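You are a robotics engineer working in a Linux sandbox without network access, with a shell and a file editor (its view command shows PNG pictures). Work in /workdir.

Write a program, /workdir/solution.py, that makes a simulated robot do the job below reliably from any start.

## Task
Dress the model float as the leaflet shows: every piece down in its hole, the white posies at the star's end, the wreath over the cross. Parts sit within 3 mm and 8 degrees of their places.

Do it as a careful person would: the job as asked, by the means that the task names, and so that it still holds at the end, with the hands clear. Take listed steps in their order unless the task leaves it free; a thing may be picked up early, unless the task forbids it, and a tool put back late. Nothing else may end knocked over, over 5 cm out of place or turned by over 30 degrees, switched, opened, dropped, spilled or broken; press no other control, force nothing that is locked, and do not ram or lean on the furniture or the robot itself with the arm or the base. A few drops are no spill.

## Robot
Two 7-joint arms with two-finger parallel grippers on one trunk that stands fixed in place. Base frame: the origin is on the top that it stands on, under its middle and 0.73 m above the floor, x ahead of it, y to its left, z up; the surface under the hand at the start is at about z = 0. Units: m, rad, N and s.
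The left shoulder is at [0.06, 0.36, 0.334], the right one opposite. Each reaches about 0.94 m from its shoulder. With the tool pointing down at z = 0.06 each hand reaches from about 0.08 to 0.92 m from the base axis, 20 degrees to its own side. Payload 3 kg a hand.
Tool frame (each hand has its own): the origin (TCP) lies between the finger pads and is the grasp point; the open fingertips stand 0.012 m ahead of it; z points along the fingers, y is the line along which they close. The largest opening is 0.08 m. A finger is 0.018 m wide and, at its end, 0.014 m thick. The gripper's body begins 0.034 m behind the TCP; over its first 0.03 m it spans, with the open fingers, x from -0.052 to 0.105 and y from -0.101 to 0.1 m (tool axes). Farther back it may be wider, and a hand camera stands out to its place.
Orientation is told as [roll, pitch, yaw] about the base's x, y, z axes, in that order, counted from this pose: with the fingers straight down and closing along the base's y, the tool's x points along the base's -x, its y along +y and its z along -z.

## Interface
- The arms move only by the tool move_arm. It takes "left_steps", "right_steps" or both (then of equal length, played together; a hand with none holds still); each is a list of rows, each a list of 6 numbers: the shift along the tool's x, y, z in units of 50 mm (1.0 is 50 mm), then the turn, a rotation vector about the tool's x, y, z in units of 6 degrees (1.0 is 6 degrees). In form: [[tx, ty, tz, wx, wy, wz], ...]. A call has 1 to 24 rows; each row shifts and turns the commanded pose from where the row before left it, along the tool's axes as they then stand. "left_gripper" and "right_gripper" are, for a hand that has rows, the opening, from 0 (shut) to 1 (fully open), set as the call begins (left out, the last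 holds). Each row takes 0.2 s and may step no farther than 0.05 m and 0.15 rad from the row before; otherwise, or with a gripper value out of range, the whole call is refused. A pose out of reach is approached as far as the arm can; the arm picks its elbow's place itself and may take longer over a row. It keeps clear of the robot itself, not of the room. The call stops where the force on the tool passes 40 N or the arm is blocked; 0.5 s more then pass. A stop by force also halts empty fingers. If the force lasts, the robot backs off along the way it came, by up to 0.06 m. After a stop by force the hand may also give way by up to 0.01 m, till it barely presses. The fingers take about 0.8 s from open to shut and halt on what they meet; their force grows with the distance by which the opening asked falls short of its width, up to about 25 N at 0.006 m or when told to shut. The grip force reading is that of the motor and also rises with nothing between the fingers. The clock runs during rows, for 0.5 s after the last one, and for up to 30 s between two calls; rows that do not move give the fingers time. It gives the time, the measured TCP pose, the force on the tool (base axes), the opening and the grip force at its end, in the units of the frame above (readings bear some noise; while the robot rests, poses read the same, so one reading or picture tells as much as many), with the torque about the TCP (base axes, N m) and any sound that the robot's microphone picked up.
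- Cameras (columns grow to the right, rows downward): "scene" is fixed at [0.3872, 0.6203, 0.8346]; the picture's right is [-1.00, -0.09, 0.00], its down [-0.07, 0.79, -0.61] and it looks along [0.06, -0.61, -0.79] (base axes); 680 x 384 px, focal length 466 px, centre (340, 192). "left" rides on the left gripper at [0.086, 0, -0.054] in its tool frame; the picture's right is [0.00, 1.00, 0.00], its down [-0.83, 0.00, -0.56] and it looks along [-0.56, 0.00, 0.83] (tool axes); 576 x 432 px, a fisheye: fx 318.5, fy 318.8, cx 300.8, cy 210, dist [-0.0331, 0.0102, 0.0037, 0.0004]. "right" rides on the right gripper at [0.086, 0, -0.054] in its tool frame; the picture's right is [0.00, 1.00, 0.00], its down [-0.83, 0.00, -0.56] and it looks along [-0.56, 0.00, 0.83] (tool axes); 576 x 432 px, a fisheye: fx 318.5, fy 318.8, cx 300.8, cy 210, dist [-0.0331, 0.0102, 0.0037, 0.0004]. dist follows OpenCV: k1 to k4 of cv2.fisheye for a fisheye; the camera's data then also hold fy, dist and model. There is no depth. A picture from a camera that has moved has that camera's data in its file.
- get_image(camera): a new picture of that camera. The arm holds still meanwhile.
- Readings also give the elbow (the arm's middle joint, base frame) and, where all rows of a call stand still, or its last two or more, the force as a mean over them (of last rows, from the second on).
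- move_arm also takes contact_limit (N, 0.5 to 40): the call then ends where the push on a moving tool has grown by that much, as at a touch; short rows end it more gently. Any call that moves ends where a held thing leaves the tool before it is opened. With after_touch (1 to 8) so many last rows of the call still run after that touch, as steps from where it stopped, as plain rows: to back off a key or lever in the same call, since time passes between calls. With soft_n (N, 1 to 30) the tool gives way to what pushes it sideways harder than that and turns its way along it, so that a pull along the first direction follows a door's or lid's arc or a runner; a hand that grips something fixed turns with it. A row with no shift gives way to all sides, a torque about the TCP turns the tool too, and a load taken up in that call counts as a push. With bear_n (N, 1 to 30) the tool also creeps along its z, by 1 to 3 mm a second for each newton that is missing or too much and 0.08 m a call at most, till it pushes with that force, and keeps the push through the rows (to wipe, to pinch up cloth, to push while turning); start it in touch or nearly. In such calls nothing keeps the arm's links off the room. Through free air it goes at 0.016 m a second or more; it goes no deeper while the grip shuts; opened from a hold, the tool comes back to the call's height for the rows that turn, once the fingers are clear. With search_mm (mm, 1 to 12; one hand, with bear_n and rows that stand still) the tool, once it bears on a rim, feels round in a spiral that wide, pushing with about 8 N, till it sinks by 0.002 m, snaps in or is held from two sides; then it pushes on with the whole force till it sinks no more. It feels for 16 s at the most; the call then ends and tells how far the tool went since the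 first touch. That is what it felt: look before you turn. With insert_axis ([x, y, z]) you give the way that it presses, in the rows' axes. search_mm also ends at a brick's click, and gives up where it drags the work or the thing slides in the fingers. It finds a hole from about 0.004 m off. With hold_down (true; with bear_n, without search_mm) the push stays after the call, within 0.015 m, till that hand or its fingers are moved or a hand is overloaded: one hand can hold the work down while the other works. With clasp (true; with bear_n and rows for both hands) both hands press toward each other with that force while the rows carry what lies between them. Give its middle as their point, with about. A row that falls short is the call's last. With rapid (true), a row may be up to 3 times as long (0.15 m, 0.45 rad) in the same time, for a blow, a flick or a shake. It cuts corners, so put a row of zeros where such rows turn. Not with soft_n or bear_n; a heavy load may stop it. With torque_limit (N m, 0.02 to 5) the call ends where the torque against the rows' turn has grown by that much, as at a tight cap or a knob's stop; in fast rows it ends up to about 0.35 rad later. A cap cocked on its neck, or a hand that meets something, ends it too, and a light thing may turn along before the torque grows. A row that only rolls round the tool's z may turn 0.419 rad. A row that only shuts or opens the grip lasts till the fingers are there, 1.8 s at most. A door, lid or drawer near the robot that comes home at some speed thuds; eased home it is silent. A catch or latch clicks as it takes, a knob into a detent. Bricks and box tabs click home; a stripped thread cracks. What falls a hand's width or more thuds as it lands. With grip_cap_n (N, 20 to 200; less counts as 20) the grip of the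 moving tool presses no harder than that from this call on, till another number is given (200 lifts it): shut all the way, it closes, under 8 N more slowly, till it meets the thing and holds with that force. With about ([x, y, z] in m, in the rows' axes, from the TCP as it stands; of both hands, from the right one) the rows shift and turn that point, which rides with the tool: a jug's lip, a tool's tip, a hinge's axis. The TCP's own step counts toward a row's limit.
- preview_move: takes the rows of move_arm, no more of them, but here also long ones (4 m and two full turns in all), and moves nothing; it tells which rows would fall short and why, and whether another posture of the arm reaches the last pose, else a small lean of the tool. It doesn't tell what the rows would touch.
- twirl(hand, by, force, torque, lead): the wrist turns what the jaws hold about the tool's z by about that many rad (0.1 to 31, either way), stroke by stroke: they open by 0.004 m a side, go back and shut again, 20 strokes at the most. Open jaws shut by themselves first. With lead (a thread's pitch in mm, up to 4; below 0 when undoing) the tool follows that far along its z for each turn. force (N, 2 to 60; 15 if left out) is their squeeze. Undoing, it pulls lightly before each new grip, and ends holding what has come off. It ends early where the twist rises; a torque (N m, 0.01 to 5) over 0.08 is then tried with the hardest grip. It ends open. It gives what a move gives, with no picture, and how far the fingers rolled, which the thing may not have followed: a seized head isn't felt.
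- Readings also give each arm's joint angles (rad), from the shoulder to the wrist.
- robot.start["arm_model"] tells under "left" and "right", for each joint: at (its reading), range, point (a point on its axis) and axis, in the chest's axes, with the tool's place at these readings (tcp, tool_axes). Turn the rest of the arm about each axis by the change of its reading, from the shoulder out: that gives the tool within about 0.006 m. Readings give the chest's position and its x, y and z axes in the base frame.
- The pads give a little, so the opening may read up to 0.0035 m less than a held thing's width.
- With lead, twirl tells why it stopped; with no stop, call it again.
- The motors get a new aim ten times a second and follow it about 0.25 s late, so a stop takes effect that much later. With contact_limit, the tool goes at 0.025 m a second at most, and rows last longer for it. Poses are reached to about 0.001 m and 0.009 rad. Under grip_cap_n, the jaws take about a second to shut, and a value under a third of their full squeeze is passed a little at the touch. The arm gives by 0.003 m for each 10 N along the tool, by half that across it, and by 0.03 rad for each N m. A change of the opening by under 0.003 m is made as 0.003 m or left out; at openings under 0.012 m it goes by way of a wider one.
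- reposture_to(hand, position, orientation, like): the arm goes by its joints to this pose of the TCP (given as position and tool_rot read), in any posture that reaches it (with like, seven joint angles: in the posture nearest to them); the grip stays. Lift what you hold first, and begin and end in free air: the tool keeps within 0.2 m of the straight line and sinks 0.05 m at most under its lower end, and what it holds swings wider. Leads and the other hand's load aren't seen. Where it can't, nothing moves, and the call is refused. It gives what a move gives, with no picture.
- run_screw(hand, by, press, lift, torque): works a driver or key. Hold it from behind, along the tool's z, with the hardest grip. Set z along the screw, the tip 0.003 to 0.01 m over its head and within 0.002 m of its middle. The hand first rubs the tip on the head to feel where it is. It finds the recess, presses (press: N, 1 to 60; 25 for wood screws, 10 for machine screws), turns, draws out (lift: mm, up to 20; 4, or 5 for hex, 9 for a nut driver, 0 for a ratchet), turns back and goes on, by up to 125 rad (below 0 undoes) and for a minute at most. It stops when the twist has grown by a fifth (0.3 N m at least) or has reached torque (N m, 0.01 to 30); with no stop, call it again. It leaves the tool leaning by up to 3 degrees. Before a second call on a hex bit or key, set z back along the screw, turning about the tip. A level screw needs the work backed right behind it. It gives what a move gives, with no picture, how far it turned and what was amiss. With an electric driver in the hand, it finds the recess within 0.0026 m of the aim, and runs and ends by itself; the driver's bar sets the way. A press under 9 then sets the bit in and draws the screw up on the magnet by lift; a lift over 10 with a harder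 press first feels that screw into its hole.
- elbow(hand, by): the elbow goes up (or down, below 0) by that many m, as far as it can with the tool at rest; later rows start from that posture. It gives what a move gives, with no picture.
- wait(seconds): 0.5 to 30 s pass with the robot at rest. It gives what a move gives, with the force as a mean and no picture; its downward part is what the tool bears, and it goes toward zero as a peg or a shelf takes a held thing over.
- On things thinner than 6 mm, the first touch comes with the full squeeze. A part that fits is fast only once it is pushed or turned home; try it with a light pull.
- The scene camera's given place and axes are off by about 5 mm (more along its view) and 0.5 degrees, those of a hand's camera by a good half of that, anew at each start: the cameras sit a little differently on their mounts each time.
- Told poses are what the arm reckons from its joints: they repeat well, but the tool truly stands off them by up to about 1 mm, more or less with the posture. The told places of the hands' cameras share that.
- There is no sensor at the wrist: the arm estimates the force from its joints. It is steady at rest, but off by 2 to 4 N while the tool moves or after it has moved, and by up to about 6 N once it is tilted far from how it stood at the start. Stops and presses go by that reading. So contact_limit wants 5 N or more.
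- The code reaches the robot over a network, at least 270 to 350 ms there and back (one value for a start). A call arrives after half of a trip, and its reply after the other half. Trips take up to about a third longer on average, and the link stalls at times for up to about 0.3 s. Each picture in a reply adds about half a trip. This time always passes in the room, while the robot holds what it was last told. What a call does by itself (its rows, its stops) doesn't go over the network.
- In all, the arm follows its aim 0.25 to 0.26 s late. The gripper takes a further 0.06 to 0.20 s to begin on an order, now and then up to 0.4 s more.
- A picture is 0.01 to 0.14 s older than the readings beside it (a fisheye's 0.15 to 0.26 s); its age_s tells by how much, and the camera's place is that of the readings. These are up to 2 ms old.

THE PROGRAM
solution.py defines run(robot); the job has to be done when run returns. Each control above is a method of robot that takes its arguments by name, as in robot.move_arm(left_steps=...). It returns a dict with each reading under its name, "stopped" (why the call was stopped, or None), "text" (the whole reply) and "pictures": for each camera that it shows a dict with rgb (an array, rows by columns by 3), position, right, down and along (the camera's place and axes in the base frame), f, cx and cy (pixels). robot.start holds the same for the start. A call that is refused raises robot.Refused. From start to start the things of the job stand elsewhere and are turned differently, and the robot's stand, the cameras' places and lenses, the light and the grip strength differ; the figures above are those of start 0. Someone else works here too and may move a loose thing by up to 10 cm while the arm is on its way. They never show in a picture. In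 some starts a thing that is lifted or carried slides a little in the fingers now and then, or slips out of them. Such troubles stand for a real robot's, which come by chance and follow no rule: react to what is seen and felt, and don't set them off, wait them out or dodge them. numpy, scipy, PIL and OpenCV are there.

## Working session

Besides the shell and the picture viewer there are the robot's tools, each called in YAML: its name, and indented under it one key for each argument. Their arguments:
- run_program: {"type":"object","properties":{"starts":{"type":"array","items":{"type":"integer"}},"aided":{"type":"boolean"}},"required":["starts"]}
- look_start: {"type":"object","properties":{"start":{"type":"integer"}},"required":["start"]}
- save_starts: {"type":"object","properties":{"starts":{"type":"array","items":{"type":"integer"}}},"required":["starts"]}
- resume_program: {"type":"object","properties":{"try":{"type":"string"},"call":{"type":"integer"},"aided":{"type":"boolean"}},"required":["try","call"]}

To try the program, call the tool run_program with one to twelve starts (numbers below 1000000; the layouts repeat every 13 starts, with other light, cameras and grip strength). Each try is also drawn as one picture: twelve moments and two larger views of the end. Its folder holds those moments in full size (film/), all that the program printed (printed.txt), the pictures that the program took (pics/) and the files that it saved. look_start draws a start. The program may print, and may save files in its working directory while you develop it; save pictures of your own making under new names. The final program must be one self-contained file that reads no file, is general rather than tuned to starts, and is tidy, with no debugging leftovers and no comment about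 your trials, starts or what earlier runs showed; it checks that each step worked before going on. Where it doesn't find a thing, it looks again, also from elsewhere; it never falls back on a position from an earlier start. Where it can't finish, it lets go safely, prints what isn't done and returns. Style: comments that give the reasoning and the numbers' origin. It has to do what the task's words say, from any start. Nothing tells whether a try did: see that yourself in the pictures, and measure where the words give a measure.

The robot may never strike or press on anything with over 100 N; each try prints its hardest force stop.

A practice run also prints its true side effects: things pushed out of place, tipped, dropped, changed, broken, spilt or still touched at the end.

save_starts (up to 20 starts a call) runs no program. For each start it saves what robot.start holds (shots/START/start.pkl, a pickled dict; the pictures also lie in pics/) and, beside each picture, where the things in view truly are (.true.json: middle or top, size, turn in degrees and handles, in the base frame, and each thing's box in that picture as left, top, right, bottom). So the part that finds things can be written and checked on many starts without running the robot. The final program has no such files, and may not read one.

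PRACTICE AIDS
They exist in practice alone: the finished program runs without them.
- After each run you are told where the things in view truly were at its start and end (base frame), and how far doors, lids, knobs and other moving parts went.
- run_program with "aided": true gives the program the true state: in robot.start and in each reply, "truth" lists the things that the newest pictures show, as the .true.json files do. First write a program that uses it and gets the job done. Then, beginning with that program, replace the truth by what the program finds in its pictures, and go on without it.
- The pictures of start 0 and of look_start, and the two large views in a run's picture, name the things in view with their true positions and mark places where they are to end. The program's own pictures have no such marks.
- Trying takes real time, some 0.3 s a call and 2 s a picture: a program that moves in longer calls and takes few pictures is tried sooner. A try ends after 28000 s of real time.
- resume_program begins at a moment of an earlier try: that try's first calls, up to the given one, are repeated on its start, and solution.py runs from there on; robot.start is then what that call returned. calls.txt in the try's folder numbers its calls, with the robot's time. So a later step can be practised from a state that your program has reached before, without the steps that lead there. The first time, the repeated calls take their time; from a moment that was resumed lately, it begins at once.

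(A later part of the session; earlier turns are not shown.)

```bash
cd /workdir; ls; cat build.sh; cat dev/tail.py | head -60; ls runs | tail -20
```

```text
bak
build.sh
dev
lib.py
log.txt
pics
runs
shots
show_truth.py
solution.py
src
start0
#!/bin/bash
cd /workdir; cat src/[0-9]*.py > lib.py
if [ "$1" = final ]; then cp lib.py solution.py; elif [ -n "$1" ]; then cat lib.py dev/hook.py > solution.py; [ -f "$1" ] && cat "$1" >> solution.py; fi; true

import base64 as _b
_st=_pk.loads(_b.b64decode(b'gASVzxsAAAAAAAB9lCiMBnRoaW5nc5RdlCiMBXN0YW5klIwWbnVtcHkuX2NvcmUubXVsdGlhcnJheZSMDF9yZWNvbnN0cnVjdJSTlIwFbnVtcHmUjAduZGFycmF5lJOUSwCFlEMBYpSHlFKUKEsBSwRLBIaUaAeMBWR0eXBllJOUjAJmOJSJiIeUUpQoSwOMATyUTk5OSv////9K/////0sAdJRiiUOAAAAAAAAA8D8AAAAAAAAAAAAAAAAAAAAAAAAAAAAAAAAAAAAAAAAAAAAAAAAAAPA/AAAAAAAAAAAAAAAAAAAAAAAAAAAAAAAAAAAAAAAAAAAAAAAAAADwPwAAAAAAAAAAAAAAAAAAAAAAAAAAAAAAAAAAAAAAAAAAAAAAAAAA8D+UdJRiiIeUjAVmbG9hdJRoBmgJSwCFlGgLh5RSlChLAUsESwSGlGgTiUOAwcpXmKPo57/D5zZ730Tlvwvk19bCwSw+LEZ/gTdM2z/B5zZ730TlP8LKV5ij6Oe/oIkU1kkyMT6eaPbHKHaQPx7CrxMw++W9mw04y69nNj72///////vP6pTe79qyka+AAAAAAAAAAAAAAAAAAAAAAAAAAAAAAAAAAAAAAAA8D+UdJRiiIeUjAdsZWFmbGV0lGgGaAlLAIWUaAuHlFKUKEsBSwRLBIaUaBOJQ4Af3SMCrG7nvwlH8t31yuW/AAAAAAAAAABOsfEnhpTUPwlH8t31yuU/Ht0jAqxu578AAAAAAAAAANTCv7Ebasa/AAAAAAAAAAAAAAAAAAAAAP///////+8/AAAAAAAAmDwAAAAAAAAAAAAAAAAAAAAAAAAAAAAAAAAAAAAAAADwP5R0lGKIh5SMBWJvYXJklGgGaAlLAIWUaAuHlFKUKEsBSwRLBIaUaBOJQ4CVclWbSXDnP234HwY5yeU/rTSXooQsCb4ZzEQgHlnOP2z4HwY5yeW/lXJVm0lw5z8yQWkiu5DOPQogu1XLD8c/cPCx8ke9Az75zRQknnr/PQEAAAAAAPA/eFC/B3GBVb4AAAAAAAAAAAAAAAAAAAAAAAAAAAAAAAAAAAAAAADwP5R0lGKIh5RoKWgGaAlLAIWUaAuHlFKUKEsBSwRLBIaUaBOJQ4An4u6NT6nmP2lrA+fpl+Y/mKZidraeHD7voC5BOjTjP2lrA+fpl+a/JeLujU+p5j8NQ7EZV9b3PYUKbgOHoMe/17JtaWkPEL4ohMJYWm0Yvv3//////+8/k7J2mcIRML4AAAAAAAAAAAAAAAAAAAAAAAAAAAAAAAAAAAAAAADwP5R0lGKIh5SMBW1vdW5klGgGaAlLAIWUaAuHlFKUKEsBSwRLBIaUaBOJQ4DByleYo+jnv8PnNnvfROW/C+TX1sLBLD5rqOKBN0zbP8HnNnvfROU/wspXmKPo57+giRTWSTIxPoAyZM8odpA/HsKvEzD75b2bDTjLr2c2Pvb//////+8/UfliJuOluz8AAAAAAAAAAAAAAAAAAAAAAAAAAAAAAAAAAAAAAADwP5R0lGKIh5SMB2tub2NrZXKUaAZoCUsAhZRoC4eUUpQoSwFLBEsEhpRoE4lDgMHKV5ij6Oe/w+c2e99E5b8L5NfWwsEsPkNCr3abWeA/wec2e99E5T/CyleYo+jnv6CJFNZJMjE+lC7q7htovD8ewq8TMPvlvZsNOMuvZzY+9v//////7z9Q0EAX4Xq0PwAAAAAAAAAAAAAAAAAAAAAAAAAAAAAAAAAAAAAAAPA/lHSUYoiHlIwLY2FuZGxlc3RpY2uUaAZoCUsAhZRoC4eUUpQoSwFLBEsEhpRoE4lDgMHKV5ij6Oe/w+c2e99E5b8L5NfWwsEsPjadnmN7/N8/wec2e99E5T/CyleYo+jnv6CJFN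ZJMjE+XUlLhAs0qD8ewq8TMPvlvZsNOMuvZzY+9v//////7z+8+8sk46W7PwAAAAAAAAAAAAAAAAAAAAAAAAAAAAAAAAAAAAAAAPA/lHSUYoiHlGhIaAZoCUsAhZRoC4eUUpQoSwFLBEsEhpRoE4lDgMHKV5ij6Oe/w+c2e99E5b8L5NfWwsEsPnJ5XzgTvNw/wec2e99E5T/CyleYo+jnv6CJFNZJMjE+5P1XjAistz8ewq8TMPvlvZsNOMuvZzY+9v//////7z+MBsAk46W7PwAAAAAAAAAAAAAAAAAAAAAAAAAAAAAAAAAAAAAAAPA/lHSUYoiHlGhIaAZoCUsAhZRoC4eUUpQoSwFLBEsEhpRoE4lDgMHKV5ij6Oe/w+c2e99E5b8L5NfWwsEsPmTXZctb3Nk/wec2e99E5T/CyleYo+jnv6CJFNZJMjE+S8lLSejhrr8ewq8TMPvlvZsNOMuvZzY+9v//////7z8X7AUo46W7PwAAAAAAAAAAAAAAAAAAAAAAAAAAAAAAAAAAAAAAAPA/lHSUYoiHlGhIaAZoCUsAhZRoC4eUUpQoSwFLBEsEhpRoE4lDgMHKV5ij6Oe/w+c2e99E5b8L5NfWwsEsPqCzJqDzm9Y/wec2e99E5T/CyleYo+jnv6CJFNZJMjE+dFuc04r3jr8ewq8TMPvlvZsNOMuvZzY+9v//////7z/m9vkn46W7PwAAAAAAAAAAAAAAAAAAAAAAAAAAAAAAAAAAAAAAAPA/lHSUYoiHlIwKd2hpdGUgcG9zeZRoBmgJSwCFlGgLh5RSlChLAUsESwSGlGgTiUOAwcpXmKPo57/D5zZ730Tlvwvk19bCwSw+oS2A6pWc4D/B5zZ730TlP8LKV5ij6Oe/oIkU1kkyMT6AT3rIXldzvx7CrxMw++W9mw04y69nNj72///////vP/f/HxnherQ/AAAAAAAAAAAAAAAAAAAAAAAAAAAAAAAAAAAAAAAA8D+UdJRiiIeUjAlwaW5rIHBvc3mUaAZoCUsAhZRoC4eUUpQoSwFLBEsEhpRoE4lDgMHKV5ij6Oe/w+c2e99E5b8L5NfWwsEsPlL5FIlQT90/wec2e99E5T/CyleYo+jnv6CJFNZJMjE+mHX7P0DOsr8ewq8TMPvlvZsNOMuvZzY+9v//////7z/cri8b4Xq0PwAAAAAAAAAAAAAAAAAAAAAAAAAAAAAAAAAAAAAAAPA/lHSUYoiHlGhtaAZoCUsAhZRoC4eUUpQoSwFLBEsEhpRoE4lDgMHKV5ij6Oe/w+c2e99E5b8L5NfWwsEsPk1tkS5DX9U/wec2e99E5T/CyleYo+jnv6CJFNZJMjE+Bm6GphThoj8ewq8TMPvlvZsNOMuvZzY+9v//////7z/0fRIb4Xq0PwAAAAAAAAAAAAAAAAAAAAAAAAAAAAAAAAAAAAAAAPA/lHSUYoiHlGhlaAZoCUsAhZRoC4eUUpQoSwFLBEsEhpRoE4lDgMHKV5ij6Oe/w+c2e99E5b8L5NfWwsEsPj7PfHoeSdk/wec2e99E5T/CyleYo+jnv6CJFNZJMjE+oge3plQJuz8ewq8TMPvlvZsNOMuvZzY+9v//////7z8PzwIZ4Xq0PwAAAAAAAAAAAAAAAAAAAAAAAAAAAAAAAAAAAAAAAPA/lHSUYoiHlIwHbGFudGVybpRoBmgJSwCFlGgLh5RSlChLAUsESwSGlGgTiUOAwcpXmKPo57/D5zZ730Tlvwvk19bCwSw+RCVQzZ5V4j/B5zZ730TlP8LKV5ij6Oe/oIkU1kkyMT6NsJVKbZGsPx7CrxMw++W9mw04y69nNj72///////vP8RoTxfherQ/AAAAAAAAAAAAAAAAAAAAAAAAAAAAAAAAAAAAAAAA8D+UdJRiiIeUaINoBmgJSwCFlGgLh5RSlChLAUsESwSGlGgTiUOAwcpXmKPo57/D5zZ730Tlvwvk19bCwSw+hL4cQDC73D/B5zZ730TlP8LKV5ij6Oe/oIkU1kkyMT5wwkScwEPFPx7CrxMw++W9mw04y69nNj72///////vP9w3MhfherQ/AAAAAAAAAAAAAAAAAAAAAAAAAAAAAAAAAAAAAAAA8D+UdJRiiIeUjAVjcm9zc5RoBmgJSwCFlGgLh5RSlChLAUsESwSGlGgTiUOAZQEqMn/A5j9aneJxkIDmP6GRCULwXR4+hFNGRDvq4D9XneJxkIDmv1MBKjJ/wOY/XkO6mw5I/T1tPnB3NXDQv4FW4eZ1cRC+94PgsgGPGr7h///////vPweluOfgepQ/AAAAAAAAAAAAAAAAAAAAAAAAAAAAAAAAAAAAAAAA8D+UdJRiiIeUjAZ3cmVhdGiUaAZoCUsAhZRoC4eUUpQoSwFLBEsEhp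RoE4lDgGMLUcYbJek/gCSHtc3K4z/pp7u6IrwJvs7FUwJWjtY/eSSHtc3K479hC1HGGyXpP+82V77G5rU9NmxIv+Qpyz+f+NacMaUEPiDD20BAwv49BQAAAAAA8D9A8HYQ4HqUPwAAAAAAAAAAAAAAAAAAAAAAAAAAAAAAAAAAAAAAAPA/lHSUYoiHlIwFdGFwZXKUaAZoCUsAhZRoC4eUUpQoSwFLBEsEhpRoE4lDgMIXe+/TP+Q/LZt3bz/H6D99yAHMxcccPkizvt23CuE/KZt3bz/H6L+wF3vv0z/kP0OOC7i4mf49dPa1fEP+xL83Ph1/nZMIvl1L7+xOIBu+4v//////7z9jgmsy4XqUPwAAAAAAAAAAAAAAAAAAAAAAAAAAAAAAAAAAAAAAAPA/lHSUYoiHlGiiaAZoCUsAhZRoC4eUUpQoSwFLBEsEhpRoE4lDgKQXQyfc/eY/2FukFtpB5j8G7xRv1SgKvoY3nYugjdM/01ukFtpB5r+jF0Mn3P3mP2oYqhqAx9c92aQ8cc7oxD/LfXd43NwEPqPLm1cuDwA+AgAAAAAA8D/V53Hk33qUPwAAAAAAAAAAAAAAAAAAAAAAAAAAAAAAAAAAAAAAAPA/lHSUYoiHlGiiaAZoCUsAhZRoC4eUUpQoSwFLBEsEhpRoE4lDgAdG3gpDhug/gEWXuliO5D9276c+8BUIvuJ0dP7YmdA/ekWXuliO5L8GRt4KQ4boP6znWyDrG9w9khC3wr4JvT8cVyocUrcEPhrq0or8jvk9AwAAAAAA8D+BRHLt33qUPwAAAAAAAAAAAAAAAAAAAAAAAAAAAAAAAAAAAAAAAPA/lHSUYoiHlGiiaAZoCUsAhZRoC4eUUpQoSwFLBEsEhpRoE4lDgPulMdR6K+Y/pM6Ldm8T5z+tXIE9hzIdPlPyK3ADmOI/oc6Ldm8T57/qpTHUeivmPyU6xy7tdvo96Wr/j76Evb9niwRCC+oOvrzB4QR7oxm+5f//////7z+iRG4l4XqUPwAAAAAAAAAAAAAAAAAAAAAAAAAAAAAAAAAAAAAAAPA/lHSUYoiHlGiDaAZoCUsAhZRoC4eUUpQoSwFLBEsEhpRoE4lDgFJ/mUXgMem/x9UEYvuey79iSp5VEnviv5Z5K4umlOA/1q7Tqb004j88BH38NEe7P7IyWl8mGOq/Ih4hYO/S2L9CJaMsgGbOP0YB+605D++/qBx9nILnoz+d5F57m4qIPwAAAAAAAAAAAAAAAAAAAAAAAAAAAAAAAAAAAAAAAPA/lHSUYoiHlGWMA2NhbJR9lCiMBXJpZ2h0lGgGaAlLAIWUaAuHlFKUKEsBSwRLBIaUaBCMAmY4lImIh5RSlChLA2gUTk5OSv////9K/////0sAdJRiiUOASRAMPu3/7z9JucckN1JxP1FfrMjfERS/zNQZiMNtF79kKmF8WFJxv/zxfjXq/+8/KBbaJMPjW7+D4VEkFl9WPxi+CjK9LhI/5Ow3cA7lWz9IQZf0/P/vPzsA8HfHLVo/AAAAAAAAAAAAAAAAAAAAAAAAAAAAAAAAAAAAAAAA8D+UdJRiaAZoCUsAhZRoC4eUUpQoSwFLA4WUaM+JQxgAAABAb+thQAAAAABNG2NAAAAAwLhKYECUdJRihpSMBGxlZnSUaAZoCUsAhZRoC4eUUpQoSwFLBEsEhpRoEIwCZjiUiYiHlFKUKEsDaBROTk5K/////0r/////SwB0lGKJQ4AyAHQN+P/vP3tHXqaUpEk/950TEGWfZT8PVT+1rQ1XPy5OHJ3rH0q//eb8wN7/7z+NK1+O0tR2P9G/xcuxnkG/CNR8wCiWZb/6NjvFAdd2v1L5bR3Y/+8/kSZIgJbvYr8AAAAAAAAAAAAAAAAAAAAAAAAAAAAAAAAAAAAAAADwP5R0lGJoBmgJSwCFlGgLh5RSlChLAUsDhZRo4YlDGAAAAAC7JGNAAAAAgAR8ZUAAAABgzExjQJR0lGKGlHWMBGxvYWSUaINoBmgJSwCFlGgLh5RSlChLAUsESwSGlGgTiUOAAQ7TRw5Rkj9o1m8CLki1v2LYQABU4u8/vL1MQZ/hST9LZQe7tUjvP2GhhEnQ7Mo/+SatgHESoD1rONnow68IvT1bGfTY08q/q3nEr7Mr7z+UtlJg3sS1P+D63MsfuXU/AAAAAAAAAAAAAAAAAAAAAAAAAAAAAAAAAAAAAAAA8D+UdJRiaO+HlIwEc2lkZZSMBXJpZ2h0lIwFc2lkZXOUaAZoCUsAhZRoC4eUUpQoSwFLEUsDhpRoEIwCZjiUiYiHlFKUKEsDaBROTk5K/////0r/////SwB0lGKJQpgBAADOO39mnqDmP8w7f2aeoOa/ygi/GrOC7L8AAAAAAADwvwAAAAAAAAAAMz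MzMzMz07/h3FnwJ6Dqv5boO6AawOE/g7NA4KEr07/NO39mnqDmv807f2aeoOY/MFt/vMwB078AAAAAAAAAAAAAAAAAAPA/PQrXo3A94r/OO39mnqDmP8s7f2aeoOY/2mzfzHb44L+ZmZmZmZnpvzUzMzMzM+O/SOF6FK5H0b/MO39mnqDmv8w7f2aeoOa/z24/som+0L8YSUhiEz3Uv5RtbBOdW+6/CqfHg0Dp4b+M6DugGsDhv+bcWfAnoOq/pHhUyC8H2b8zMzMzMzPjP5qZmZmZmem/0iLb+X5q7L+emZmZmZnpvywzMzMzM+M/jGzn+6nx0r/8OHWDgoPnv2WDWHl4tOU/JGAUVNOz0r87ceXQ4R/nP77mVfR+HuY/DifiLQ9d4b8AAAAAAADwPwAAAAAAAACArkfhehSu778AAAAAAAAAgAAAAAAAAPC/XI/C9Shc578DSUhiEz3UP5ltbBOdW+6/q/lwVB2d6r+UdJRijAVtb2RlbJR9lCiMBGxlZnSUfZQojAJhdJRdlChHP7NNahYeT3ZHv7+LWI42jwhHP4LxqfvnbItHQADpt78ejmFHP1E0BOpKjBVHP/JlqagElmhHP7W2w3YL9dhljAVyYW5nZZRdlChdlChHwAbmEoOQQtlHQAbmEoOQQtllXZQoR7/7pWV/tpmFRz/7pWV/tpmFZV2UKEfABuYSg5BC2UdABuYSg5BC2WVdlChHP7rO7g88s+VHQAhLgn+hoM9lXZQoR8AG5hKDkELZR0AG5hKDkELZZV2UKEe/4m5Dqnm7rkdACP49HMEA52VdlChHwA0ukk8ifQNHQACdkrf+CK9lZYwFcG9pbnSUXZQoXZQoRz+uuFHrhR64Rz/XCj1wo9cKRwAAAAAAAAAAZV2UKEc/rrhR64UeuEc/1wo9cKPXCkcAAAAAAAAAAGVdlChHP5W1c+qzZ6FHP9c5wOvt+kRHP9QSBbwBo25lXZQoRz+6URnOB19wRz/WyLQ5WBBiRz/UuSOinHeaZV2UKEc/3xW1c+qzaEc/1LeANG3F1kc/zwo9cKPXCmVdlChHP98VtXPqs2hHP9S3gDRtxdZHP88KPXCj1wplXZQoRz/iWhysCDEnRz/UPkJa7mMgRz/BW1c+qzZ6ZWWMBGF4aXOUXZQoXZQoRwAAAAAAAAAARwAAAAAAAAAAR7/wAAAAAAAAZV2UKEc/s0BOpKjBVUc/7+kP+XJHRUcAAAAAAAAAAGVdlChHP79itq59Vm1Hv4ML4N7SiM5Hv+/BvaURnOBlXZQoRz+1mz0HyEteRz/v4oJAt4A0Rz9SBbwBo24vZV2UKEe/7R0U47zTW0c/s5wOvt+kQEc/2hllK9PDYWVdlChHP7WBBiTdLxtHP+/jU/fO2RdHPyo24uscQy1lXZQoR79Nfb9If8uSR78aNuLrHEMtRz/wAAAAAAAAZWWMBnNsaWRlc5RdlCiJiYmJiYmJZYwDdGNwlF2UKEc/4lruYx+KCUc/1D5CWu5jIEc/ojopx3mmtWWMCXRvb2xfYXhlc5RdlChdlChHv/AAAAAAAABHv0bwBo24usdHv019v0h/y5JlXZQoR79G8AaNuLrHRz/wAAAAAAAARz8aNuLrHEMtZV2UKEc/TX2/SH/Lkkc/Gjbi6xxDLUe/8AAAAAAAAGVldYwFcmlnaHSUfZQoagUBAABdlChHP896Tnq3VkNHP7bsF+uvECNHP7iHqNZNfw9HP/9NKyv9tMxHv4Yoy9EkSmJHP/GF5fMOf/ZHP9YMx46fapRlagcBAABdlChdlChHwAbmEoOQQtlHQAbmEoOQQtllXZQoR7/7pWV/tpmFRz/7pWV/tpmFZV2UKEfABuYSg5BC2UdABuYSg5BC2WVdlChHP7rO7g88s+VHQAhLgn+hoM9lXZQoR8AG5hKDkELZR0AG5hKDkELZZV2UKEe/4m5Dqnm7rkdACP49HMEA52VdlChHwA0ukk8ifQNHQACdkrf+CK9lZWoQAQAAXZQoXZQoRz+uuFHrhR64R7/XCj1wo9cKRwAAAAAAAAAAZV2UKEc/rrhR64UeuEe/1wo9cKPXCkcAAAAAAAAAAGVdlChHP7Zf2K2rn1ZHv9aZML4N7SlHP9QlruYx+KFlXZQoRz/FGCqZML4OR7/U1qFh5PdmRz/TrHEMspXqZV2UKEc/4LNnoPkJbEe/yVGCqZML4Uc/ykdFOO8012VdlChHP+CzZ6D5CWxHv8lRgqmTC+FHP8pHRTjvNNdlXZQoRz/jWoWHk92YR7/FgQYk3S8bRz+5ML4N7SiNZWVqGQEAAF2UKF2UKEcAAAAAAAAAAEcAAAAAAAAAAEc/8AAAAAAAAGVdlChHv88nuy/sVtZHP+8Ja7mMfihHAAAAAAAAAABlXZQoRz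+2MfigkC3gRz+WUr08NhE0Rz/v3ztkWhysZV2UKEe/1Wu5jH4oJEc/7idSVGCqZUc/gZzgdfb9ImVdlChHP+rHEMspXp5HP9NKIznA6+5Hv90/fO2RaHNlXZQoR7/VuLrHEMspRz/uGWUr08NhR79SBbwBo24vZV2UKEc/VUyYXwb2lEe/Sjbi6xxDLUe/8AAAAAAAAGVlaiIBAABdlCiJiYmJiYmJZWokAQAAXZQoRz/jW1c+qzZ6R7/FhE0BOpKjR79aNuLrHEMtZWomAQAAXZQoXZQoR7/wAAAAAAAAR79dfb9If8uSR79VTJhfBvaUZV2UKEe/XX2/SH/Lkkc/8AAAAAAAAEe/Sjbi6xxDLWVdlChHP1VMmF8G9pRHv0o24uscQy1Hv/AAAAAAAABlZXV1dS4='))
_init=Job.__init__
def _i(J,robot):
    if 'arm_model' not in robot.start: robot.start['arm_model']=_st['model']
    _init(J,robot); ALL={**MODELS,'float':FLOAT,'board':BOARD,'leaflet':LEAFLET,'stand':STAND}
    th=[Thing(k,ALL[k],T,FLAT if f else FREE) for k,T,f in _st['things']]; S=J.scene=Scene.__new__(Scene); S.arms=J.arms; g=lambda k:[t for t in th if t.kind==k]
    S.stand,S.float,S.boards,S.leaflet=g('stand')[0],g('float')[0],g('board'),g('leaflet')[0]
    S.table=Table.__new__(Table); S.table.sides=_st['sides']; S.loose=[]; S.seated={}; J.sure=True
    for t in th:
        if t.kind in MODELS:
            t.support=.7; pl=[p for p in PLACES if p.kind==t.kind and sits_at(t.kind,t.T,S.goal(p),.003)]
            if pl: S.seated[pl[0]]=t
            else: S.loose.append(t)
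    for a in J.arms:
        a.mount[:],a.white[:]=_st['cal'][a.side]; a.calibrated=True
        if _st['load'] and a.side==_st['side']:
            k,T,G=_st['load']; a.load=Load(Thing(k,MODELS[k],a.tool@T),a.tool,SITES[k][0],SITES[k][0].opening); a.load.T=T; a.load.gripped=G
Job.__init__=_i
021_start74
021_start75
021_start77
022_start80
022_start83
022_start84
022_start86
022_start87
022_start88
022_start90
023_start12
024_start12
025_start100
025_start101
025_start103
025_start93
025_start96
025_start97
025_start99
026_start97
```

```bash
cd /workdir; cat src/50_arms.py
```

```text
# ---------------------------------------------------------------- arms

LINK = 0.058    # the radius of the arm's links and joints
CEILING = 0.45  # from here, even the 0.15 m long cross hangs clear of all on the table


def evenly(corners):
    """Postures at most 0.1 rad apart from each corner to the next."""
    return np.vstack([corners[0], *(np.linspace(a, b, int(np.abs(b - a).max() / 0.1) + 2)[1:] for a, b in zip(corners, corners[1:]))])


class Arm:
    """One arm with its hand and camera. Both arms share `readings`, the newest reply."""

    # An elbow-up posture with the wrist in the middle of its range, and how much each joint is drawn to it.
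    REST = np.array([0, 0, 0, 2.1, 0, 1.1, -0.785])
    PULL = np.array([0.1, 0.2, 0.5, 0.2, 0.5, 0.3, 0.0])

    def __init__(self, robot, side, readings):
        self.robot, self.side, self.readings = robot, side, readings
        self.sign = 1 if side == "left" else -1
        model = robot.start["arm_model"][side]
        chest = pose(readings["chest position"], np.array(readings["chest axes"]).T)
        self.at, self.range = np.array(model["at"]), np.array(model["range"])
        self.points, self.axes = carry(chest, np.array(model["point"])), unit(np.array(model["axis"]) @ chest[:3, :3].T)
        self.tool_at = chest @ pose(model["tcp"], rot(turn_of(np.array(model["tool_axes"]).T)))
        self.mount = np.eye(4)    # how far the camera sits off its place
        self.calibrated = self.parked = False
        self.white = np.ones(3)   # the table's colour in this camera
        self.load = None          # the piece in the fingers
        self.other = None

    def reading(self, name):
        return np.array(self.readings[f"{self.side}_{name}"])

    @property
    def tool(self):
        return pose(self.reading("position"), Rotation.from_euler("xyz", self.reading("tool_rot")).as_matrix() @ FINGERS_DOWN)

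    @property
    def joints(self):
        return self.reading("joint angles")

    @property
    def width(self):
        return float(self.reading("width"))

    def forward(self, q):
        """For n postures: the tool's poses, and the points and directions of the joints' axes."""
        R, t, points, axes = np.eye(3), np.zeros((len(q), 3)), [], []
        for point, axis, change in zip(self.points, self.axes, (q - self.at).T[:, :, None, None]):
            points.append(R @ point + t)
            axes.append(R @ axis + 0 * t)
            cross = np.cross(np.eye(3), axis)
            R = R @ (np.eye(3) + np.sin(change) * cross + (1 - np.cos(change)) * (cross @ cross))
            t = points[-1] - R @ point
        return pose(t, R) @ self.tool_at, np.stack(points, 1), np.stack(axes, 1)

    def solve(self, tools, near=None, swivel=0.0):
        """Postures for these tool poses, and how far each stays from a joint's end (below 0: out of reach).

        They are the nearest to the postures `near`, or else to the rest posture. `swivel` draws
        the third joint toward that reading, which lays the elbow over to one side.
        """
        rest = self.REST + np.eye(7)[2] * swivel
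        if near is None:
            q = np.tile(rest, (len(tools), 1))
            q[:, 0] = self.turn_toward(spot(tools, (0, 0, -0.2))) - swivel
            q[:, 6] += self.twist(self.forward(q)[0], tools)
        else:
            q = np.array(np.broadcast_to(near, (len(tools), 7)))
        low, high = self.range[:, 0] + 0.05, self.range[:, 1] - 0.05
        draws = near is None or swivel != 0
        for left in range(30 if draws else 14, -1, -1):
            now, points, axes = self.forward(q)
            # A radian counts as 0.3 m; the damping keeps the steps small near a stretched or folded arm.
            miss = np.hstack([tools[:, :3, 3] - now[:, :3, 3], 0.3 * turn_of(tools[:, :3, :3] @ np.swapaxes(now[:, :3, :3], 1, 2))])
            drawn = draws and left > 6
            if left == 0 or not drawn and np.abs(miss).max(initial=0) < 0.05 * MM:
                break
            slopes = np.concatenate([np.cross(axes, now[:, None, :3, 3] - points), 0.3 * axes], 2)
            drift = (rest - q) * self.PULL * 0.3 * drawn
            wanted = miss - np.einsum("nij,ni->nj", slopes, drift)
            step = drift + (slopes @ np.linalg.solve(np.swapaxes(slopes, 1, 2) @ slopes + 5e-4 * np.eye(6), wanted[..., None]))[..., 0]
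            q = q + step / np.maximum(1, np.abs(step).max(1) / 0.4)[:, None]
            q[:, :6] = np.clip(q[:, :6], low[:6], high[:6])
        if draws:
            q[:, 6] = (q[:, 6] - self.REST[6] + np.pi) % (2 * np.pi) - np.pi + self.REST[6]
        spare = np.minimum(q - self.range[:, 0], self.range[:, 1] - q).min(1)
        return q, np.where(np.linalg.norm(miss, axis=1) < 1.5 * MM, spare, -1.0)

    def turn_toward(self, points):
        """The first joint's reading at which the arm points at these places."""
        out = points - self.points[0]
        return np.arctan2(out[..., 1], out[..., 0]) * np.sign(self.axes[0, 2])

    def twist(self, now, tools):
        """The last joint's turn that best brings the tool's x axis round to where it is wanted."""
        x = np.einsum("nij,ni->nj", swing(now[:, :3, 2], tools[:, :3, 2]) @ now[:, :3, :3], tools[:, :3, 0])
        return np.arctan2(x[:, 1], x[:, 0]) * np.sign(self.axes[6] @ self.tool_at[:3, 2])

    def balls(self, q):
        """Centres of balls of radius LINK that cover the arm from the wrist back; the first seven lie below the elbow."""
        tools, p, a = self.forward(q)
        p, a = np.swapaxes(p, 0, 1), np.swapaxes(a, 0, 1)
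        along = unit(a[4] * np.sum(a[4] * (p[4] - p[3]), -1, keepdims=True))  # the two arms count this joint opposite ways
        forearm = [p[4] - along * back + a[5] * side for back, side in ((0, 0), (0, 0.072), (0.08, 0.062), (0.16, 0.03), (0.23, 0), (0.3, 0))]
        knuckles = [p[joint] + a[joint] * side * half for joint, half in ((3, 0.055), (1, 0.07)) for side in (-1, 1)]
        return np.stack([spot(tools, (0, 0, -0.22)), *forearm, *knuckles, *(p[1] + (p[2] - p[1]) * share for share in (0.3, 0.55, 0.8))], 1)

    def order(self, control, **arguments):
        try:
            self.readings.update(getattr(self.robot, control)(**arguments))
        except self.robot.Refused as refusal:
            raise Hitch(f"the {self.side} arm's order was refused: {refusal}")
        stopped = self.readings["stopped"]
        if stopped and self.load and "left the tool" in stopped:
            self.readings.update(self.robot.wait(seconds=1))  # the opening tells, once the fingers have shut
        return stopped

    def falls_short(self, rows):
        return "short by" in self.robot.preview_move(**{self.side + "_steps": rows})["text"]

    def follow(self, goals, step=0.045, opening=None, preview=True, **options):
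        """Move straight from goal to goal. Gives why the arm was stopped, or None.

        An arm that falls short strays from its way, so the rows are previewed first.
        """
        goals = list(goals)
        if opening is not None:
            options[self.side + "_gripper"] = float(np.clip(opening / OPEN, 0, 1))
        while goals:
            rows, at = [], self.tool  # a call's rows count from where the tool is
            while goals and len(rows) < 24:
                whole = inv(at) @ goals[0]
                count = int(max(np.linalg.norm(whole[:3, 3]) / step, np.linalg.norm(turn_of(whole[:3, :3])) / 0.14)) + 1
                end = between(at, goals[0], 1 / count) if count > 1 else goals.pop(0)
                change, at = inv(at) @ end, end
                rows.append(np.r_[change[:3, 3] / (50 * MM), turn_of(change[:3, :3]) / (6 * DEG)].tolist())
            if preview and self.falls_short(rows):
                raise Hitch(f"the {self.side} hand can't get there from its posture")
            if stopped := self.order("move_arm", **{self.side + "_steps": rows}, **options):
                return stopped
            if not self.is_at(at, 12 * MM):
                return "it has strayed from its way"
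        return None

    def expect_free(self, stopped):
        if stopped:
            raise Trouble(f"the {self.side} hand didn't get to its aim: {stopped}")

    def is_at(self, goal, within):
        miss = inv(goal) @ self.tool
        return np.linalg.norm(miss[:3, 3]) < within and np.linalg.norm(turn_of(miss[:3, :3])) < within / 0.12

    def grip(self, opening):
        self.follow([self.tool], opening=opening, preview=False)

    def withdraw(self, goal, step=0.006):
        """Go back the way that the hand came, slowly, so that a pin or a finger slides out without catching."""
        self.follow([goal], step, preview=False)

    def feel_to(self, goals, step=0.02):
        """Move through the goals till the hand touches something. 6 N is just over the force reading's drift."""
        self.follow(goals, step, contact_limit=6)
        return self.is_at(goals[-1], 3 * MM)

    def feel_for_hole(self):
        """Bear on a rim and feel round it in a spiral, straight down whichever way the hand leans."""
        self.order("move_arm", **{self.side + "_steps": [[0] * 6] * 3}, bear_n=8, search_mm=4,
                   insert_axis=(-UP @ self.tool[:3, :3]).tolist())

    def tap_for_hole(self, seated):
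        """Lift off a rim and come down beside the aim, on one side after the other. A peg's chamfer takes in 1.5 mm."""
        for turn in np.array([180, 0, 120, 240, 60, 300]) * DEG:
            aim = seated @ pose(1.5 * MM * np.array([np.cos(turn), np.sin(turn), 0]))
            self.follow([raised(self.tool, 6 * MM), raised(aim, self.tool[2, 3] - aim[2, 3] + 6 * MM)], 0.004, preview=False)
            self.feel_to([raised(aim, -2 * MM)], step=0.004)
            if self.tool[2, 3] - seated[2, 3] < 5 * MM:
                return

    def is_boxed_in(self):
        """Whether a joint's end or the robot's guard keeps the hand from going straight up."""
        lift = CEILING - self.tool[2, 3]
        rows = [np.r_[self.tool[2, :3] * lift / 10 / (50 * MM), 0, 0, 0].tolist()] * 10
        return lift > 0 and (self.solve(raised(self.tool, lift)[None], self.joints)[1][0] <= 0 or self.falls_short(rows))

    def try_each(self, goals):
        """Feel toward the first of the goals that is in reach."""
        for goal in goals:
            with contextlib.suppress(Hitch):
                self.feel_to([goal])
                return

    def turn_joints(self, q):
        """Go to a posture with all joints turning evenly. Rows would let the elbow drift, so they are the second choice."""
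        way = self.forward(np.linspace(self.joints, q, 17))[0]
        places = way[:, :3, 3]
        bulge = np.linalg.norm(places - np.linspace(places[0], places[-1], 17), axis=1).max()
        if bulge > 0.15 or places[:, 2].min() < places[[0, -1], 2].min() - 0.04:  # the robot allows 0.2 and 0.05
            self.turn_joints((self.joints + q) / 2)
            self.turn_joints(q)
            return
        try:
            stopped = self.order("reposture_to", hand=self.side, position=places[-1].tolist(), like=q.tolist(),
                                 orientation=Rotation.from_matrix(way[-1, :3, :3] @ FINGERS_DOWN).as_euler("xyz").tolist())
        except Hitch:
            stopped = self.follow(way[1:])
        self.expect_free(stopped)

    def go_by(self, corners, posture, opening):
        """Go up to the first corner, through the others and down to the posture; the fingers move only once they are up.

        Gives False at a corner that the joints miss by so much that the hand would take another way from there.
        """
        way, self.parked = list(self.forward(np.vstack([evenly(corners), posture]))[0]), False
        by_joints = np.abs(np.diff(corners, axis=0)).max() > 0.5
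        if (by_joints or opening and opening > self.width + 5 * MM) and not self.is_at(way[0], 4 * MM):
            self.expect_free(self.follow([way.pop(0)]))
        if by_joints:
            for here, there in zip(corners, corners[1:]):
                if np.abs(self.joints - here).max() > 0.3:
                    return False
                self.turn_joints(there)
            way = way[-1:]
        if not self.is_at(way[-1], 4 * MM) or opening is not None and abs(opening - self.width) > 2 * MM:
            self.expect_free(self.follow(way, opening=opening))
        return True

    def look(self):
        other_hand = Thing("hand", Model(gripper_solids(self.other.width), spacing=None), self.other.tool)
        self.readings.update(self.robot.get_image(camera=self.side))
        return View(self.readings["pictures"][self.side], self.mount, self.white, self.tool, self.width, [other_hand])

    @property
    def held(self):
        """The load in the base frame."""
        return Thing(self.load.kind, self.load.model, self.tool @ self.load.T)
```

resume_program:
  try: "026_start97"
  call: 885

```text
start 97: the program ran to its end; ended at 2076 s after 342 calls; force stops 0; side effects: none; picture: runs/027_start97/film.png
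truly, at the start (base frame, m): model float middle [0.429, 0.018, 0.054], turned 138.0 degrees; white posy middle [0.717, -0.156, 0.044], turned 135.0 degrees; pink posy middle [0.704, -0.24, 0.013], turned -17.0 degrees; brass knocker middle [0.575, -0.025, 0.009], turned 28.0 degrees; gilt candlestick middle [0.647, -0.329, 0.026], turned 178.0 degrees; gilt candlestick middle [0.625, -0.16, 0.034], turned 135.0 degrees; little taper middle [0.581, -0.116, 0.037], turned 135.0 degrees; little lantern middle [0.621, -0.252, 0.054], turned 135.0 degrees; little lantern middle [0.577, -0.208, 0.054], turned 135.0 degrees; little taper middle [0.533, -0.164, 0.037], turned 135.0 degrees; wooden cross middle [0.529, -0.256, 0.076], turned 135.0 degrees; yellow wreath middle [0.353, 0.212, 0.027], turned 137.0 degrees; pink posy middle [0.364, 0.316, 0.013], turned -36.0 degrees; white posy middle [0.3, 0.072, 0.027], turned 147.0 degrees; little taper middle [0.307, 0.162, 0.037], turned 137.0 degrees; gilt candlestick middle [0.261, 0.204, 0.034], turned 137.0 degrees
truly, at the end (base frame, m): model float middle [0.429, 0.018, 0.054], turned 138.0 degrees; white posy middle [0.521, -0.003, 0.104], turned 159.0 degrees; pink posy middle [0.337, 0.039, 0.104], turned -18.0 degrees; brass knocker middle [0.514, 0.113, 0.089], turned -42.0 degrees; gilt candlestick middle [0.502, 0.049, 0.122], turned -156.0 degrees; gilt candlestick middle [0.452, 0.094, 0.122], turned 163.0 degrees; little taper middle [0.502, 0.049, 0.166], turned 150.0 degrees; little lantern middle [0.575, 0.057, 0.114], turned 170.0 degrees; little lantern middle [0.452, 0.167, 0.114], turned 171.0 degrees; little taper middle [0.406, -0.059, 0.166], turned 136.0 degrees; wooden cross middle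 [0.429, 0.017, 0.185], turned 138.0 degrees; yellow wreath middle [0.429, 0.017, 0.228], turned 131.0 degrees; pink posy middle [0.46, -0.071, 0.104], turned 62.0 degrees; white posy middle [0.398, 0.107, 0.104], turned 132.0 degrees; little taper middle [0.356, -0.013, 0.166], turned 103.0 degrees; gilt candlestick middle [0.406, -0.058, 0.122], turned 99.0 degrees
[16] Setback: the lantern isn't where the right hand should hold it.
[27] Setback: the lantern isn't where the right hand should hold it.
[342] The float is dressed.
[342] END cpu 80 rss 250 MB t 2076
```

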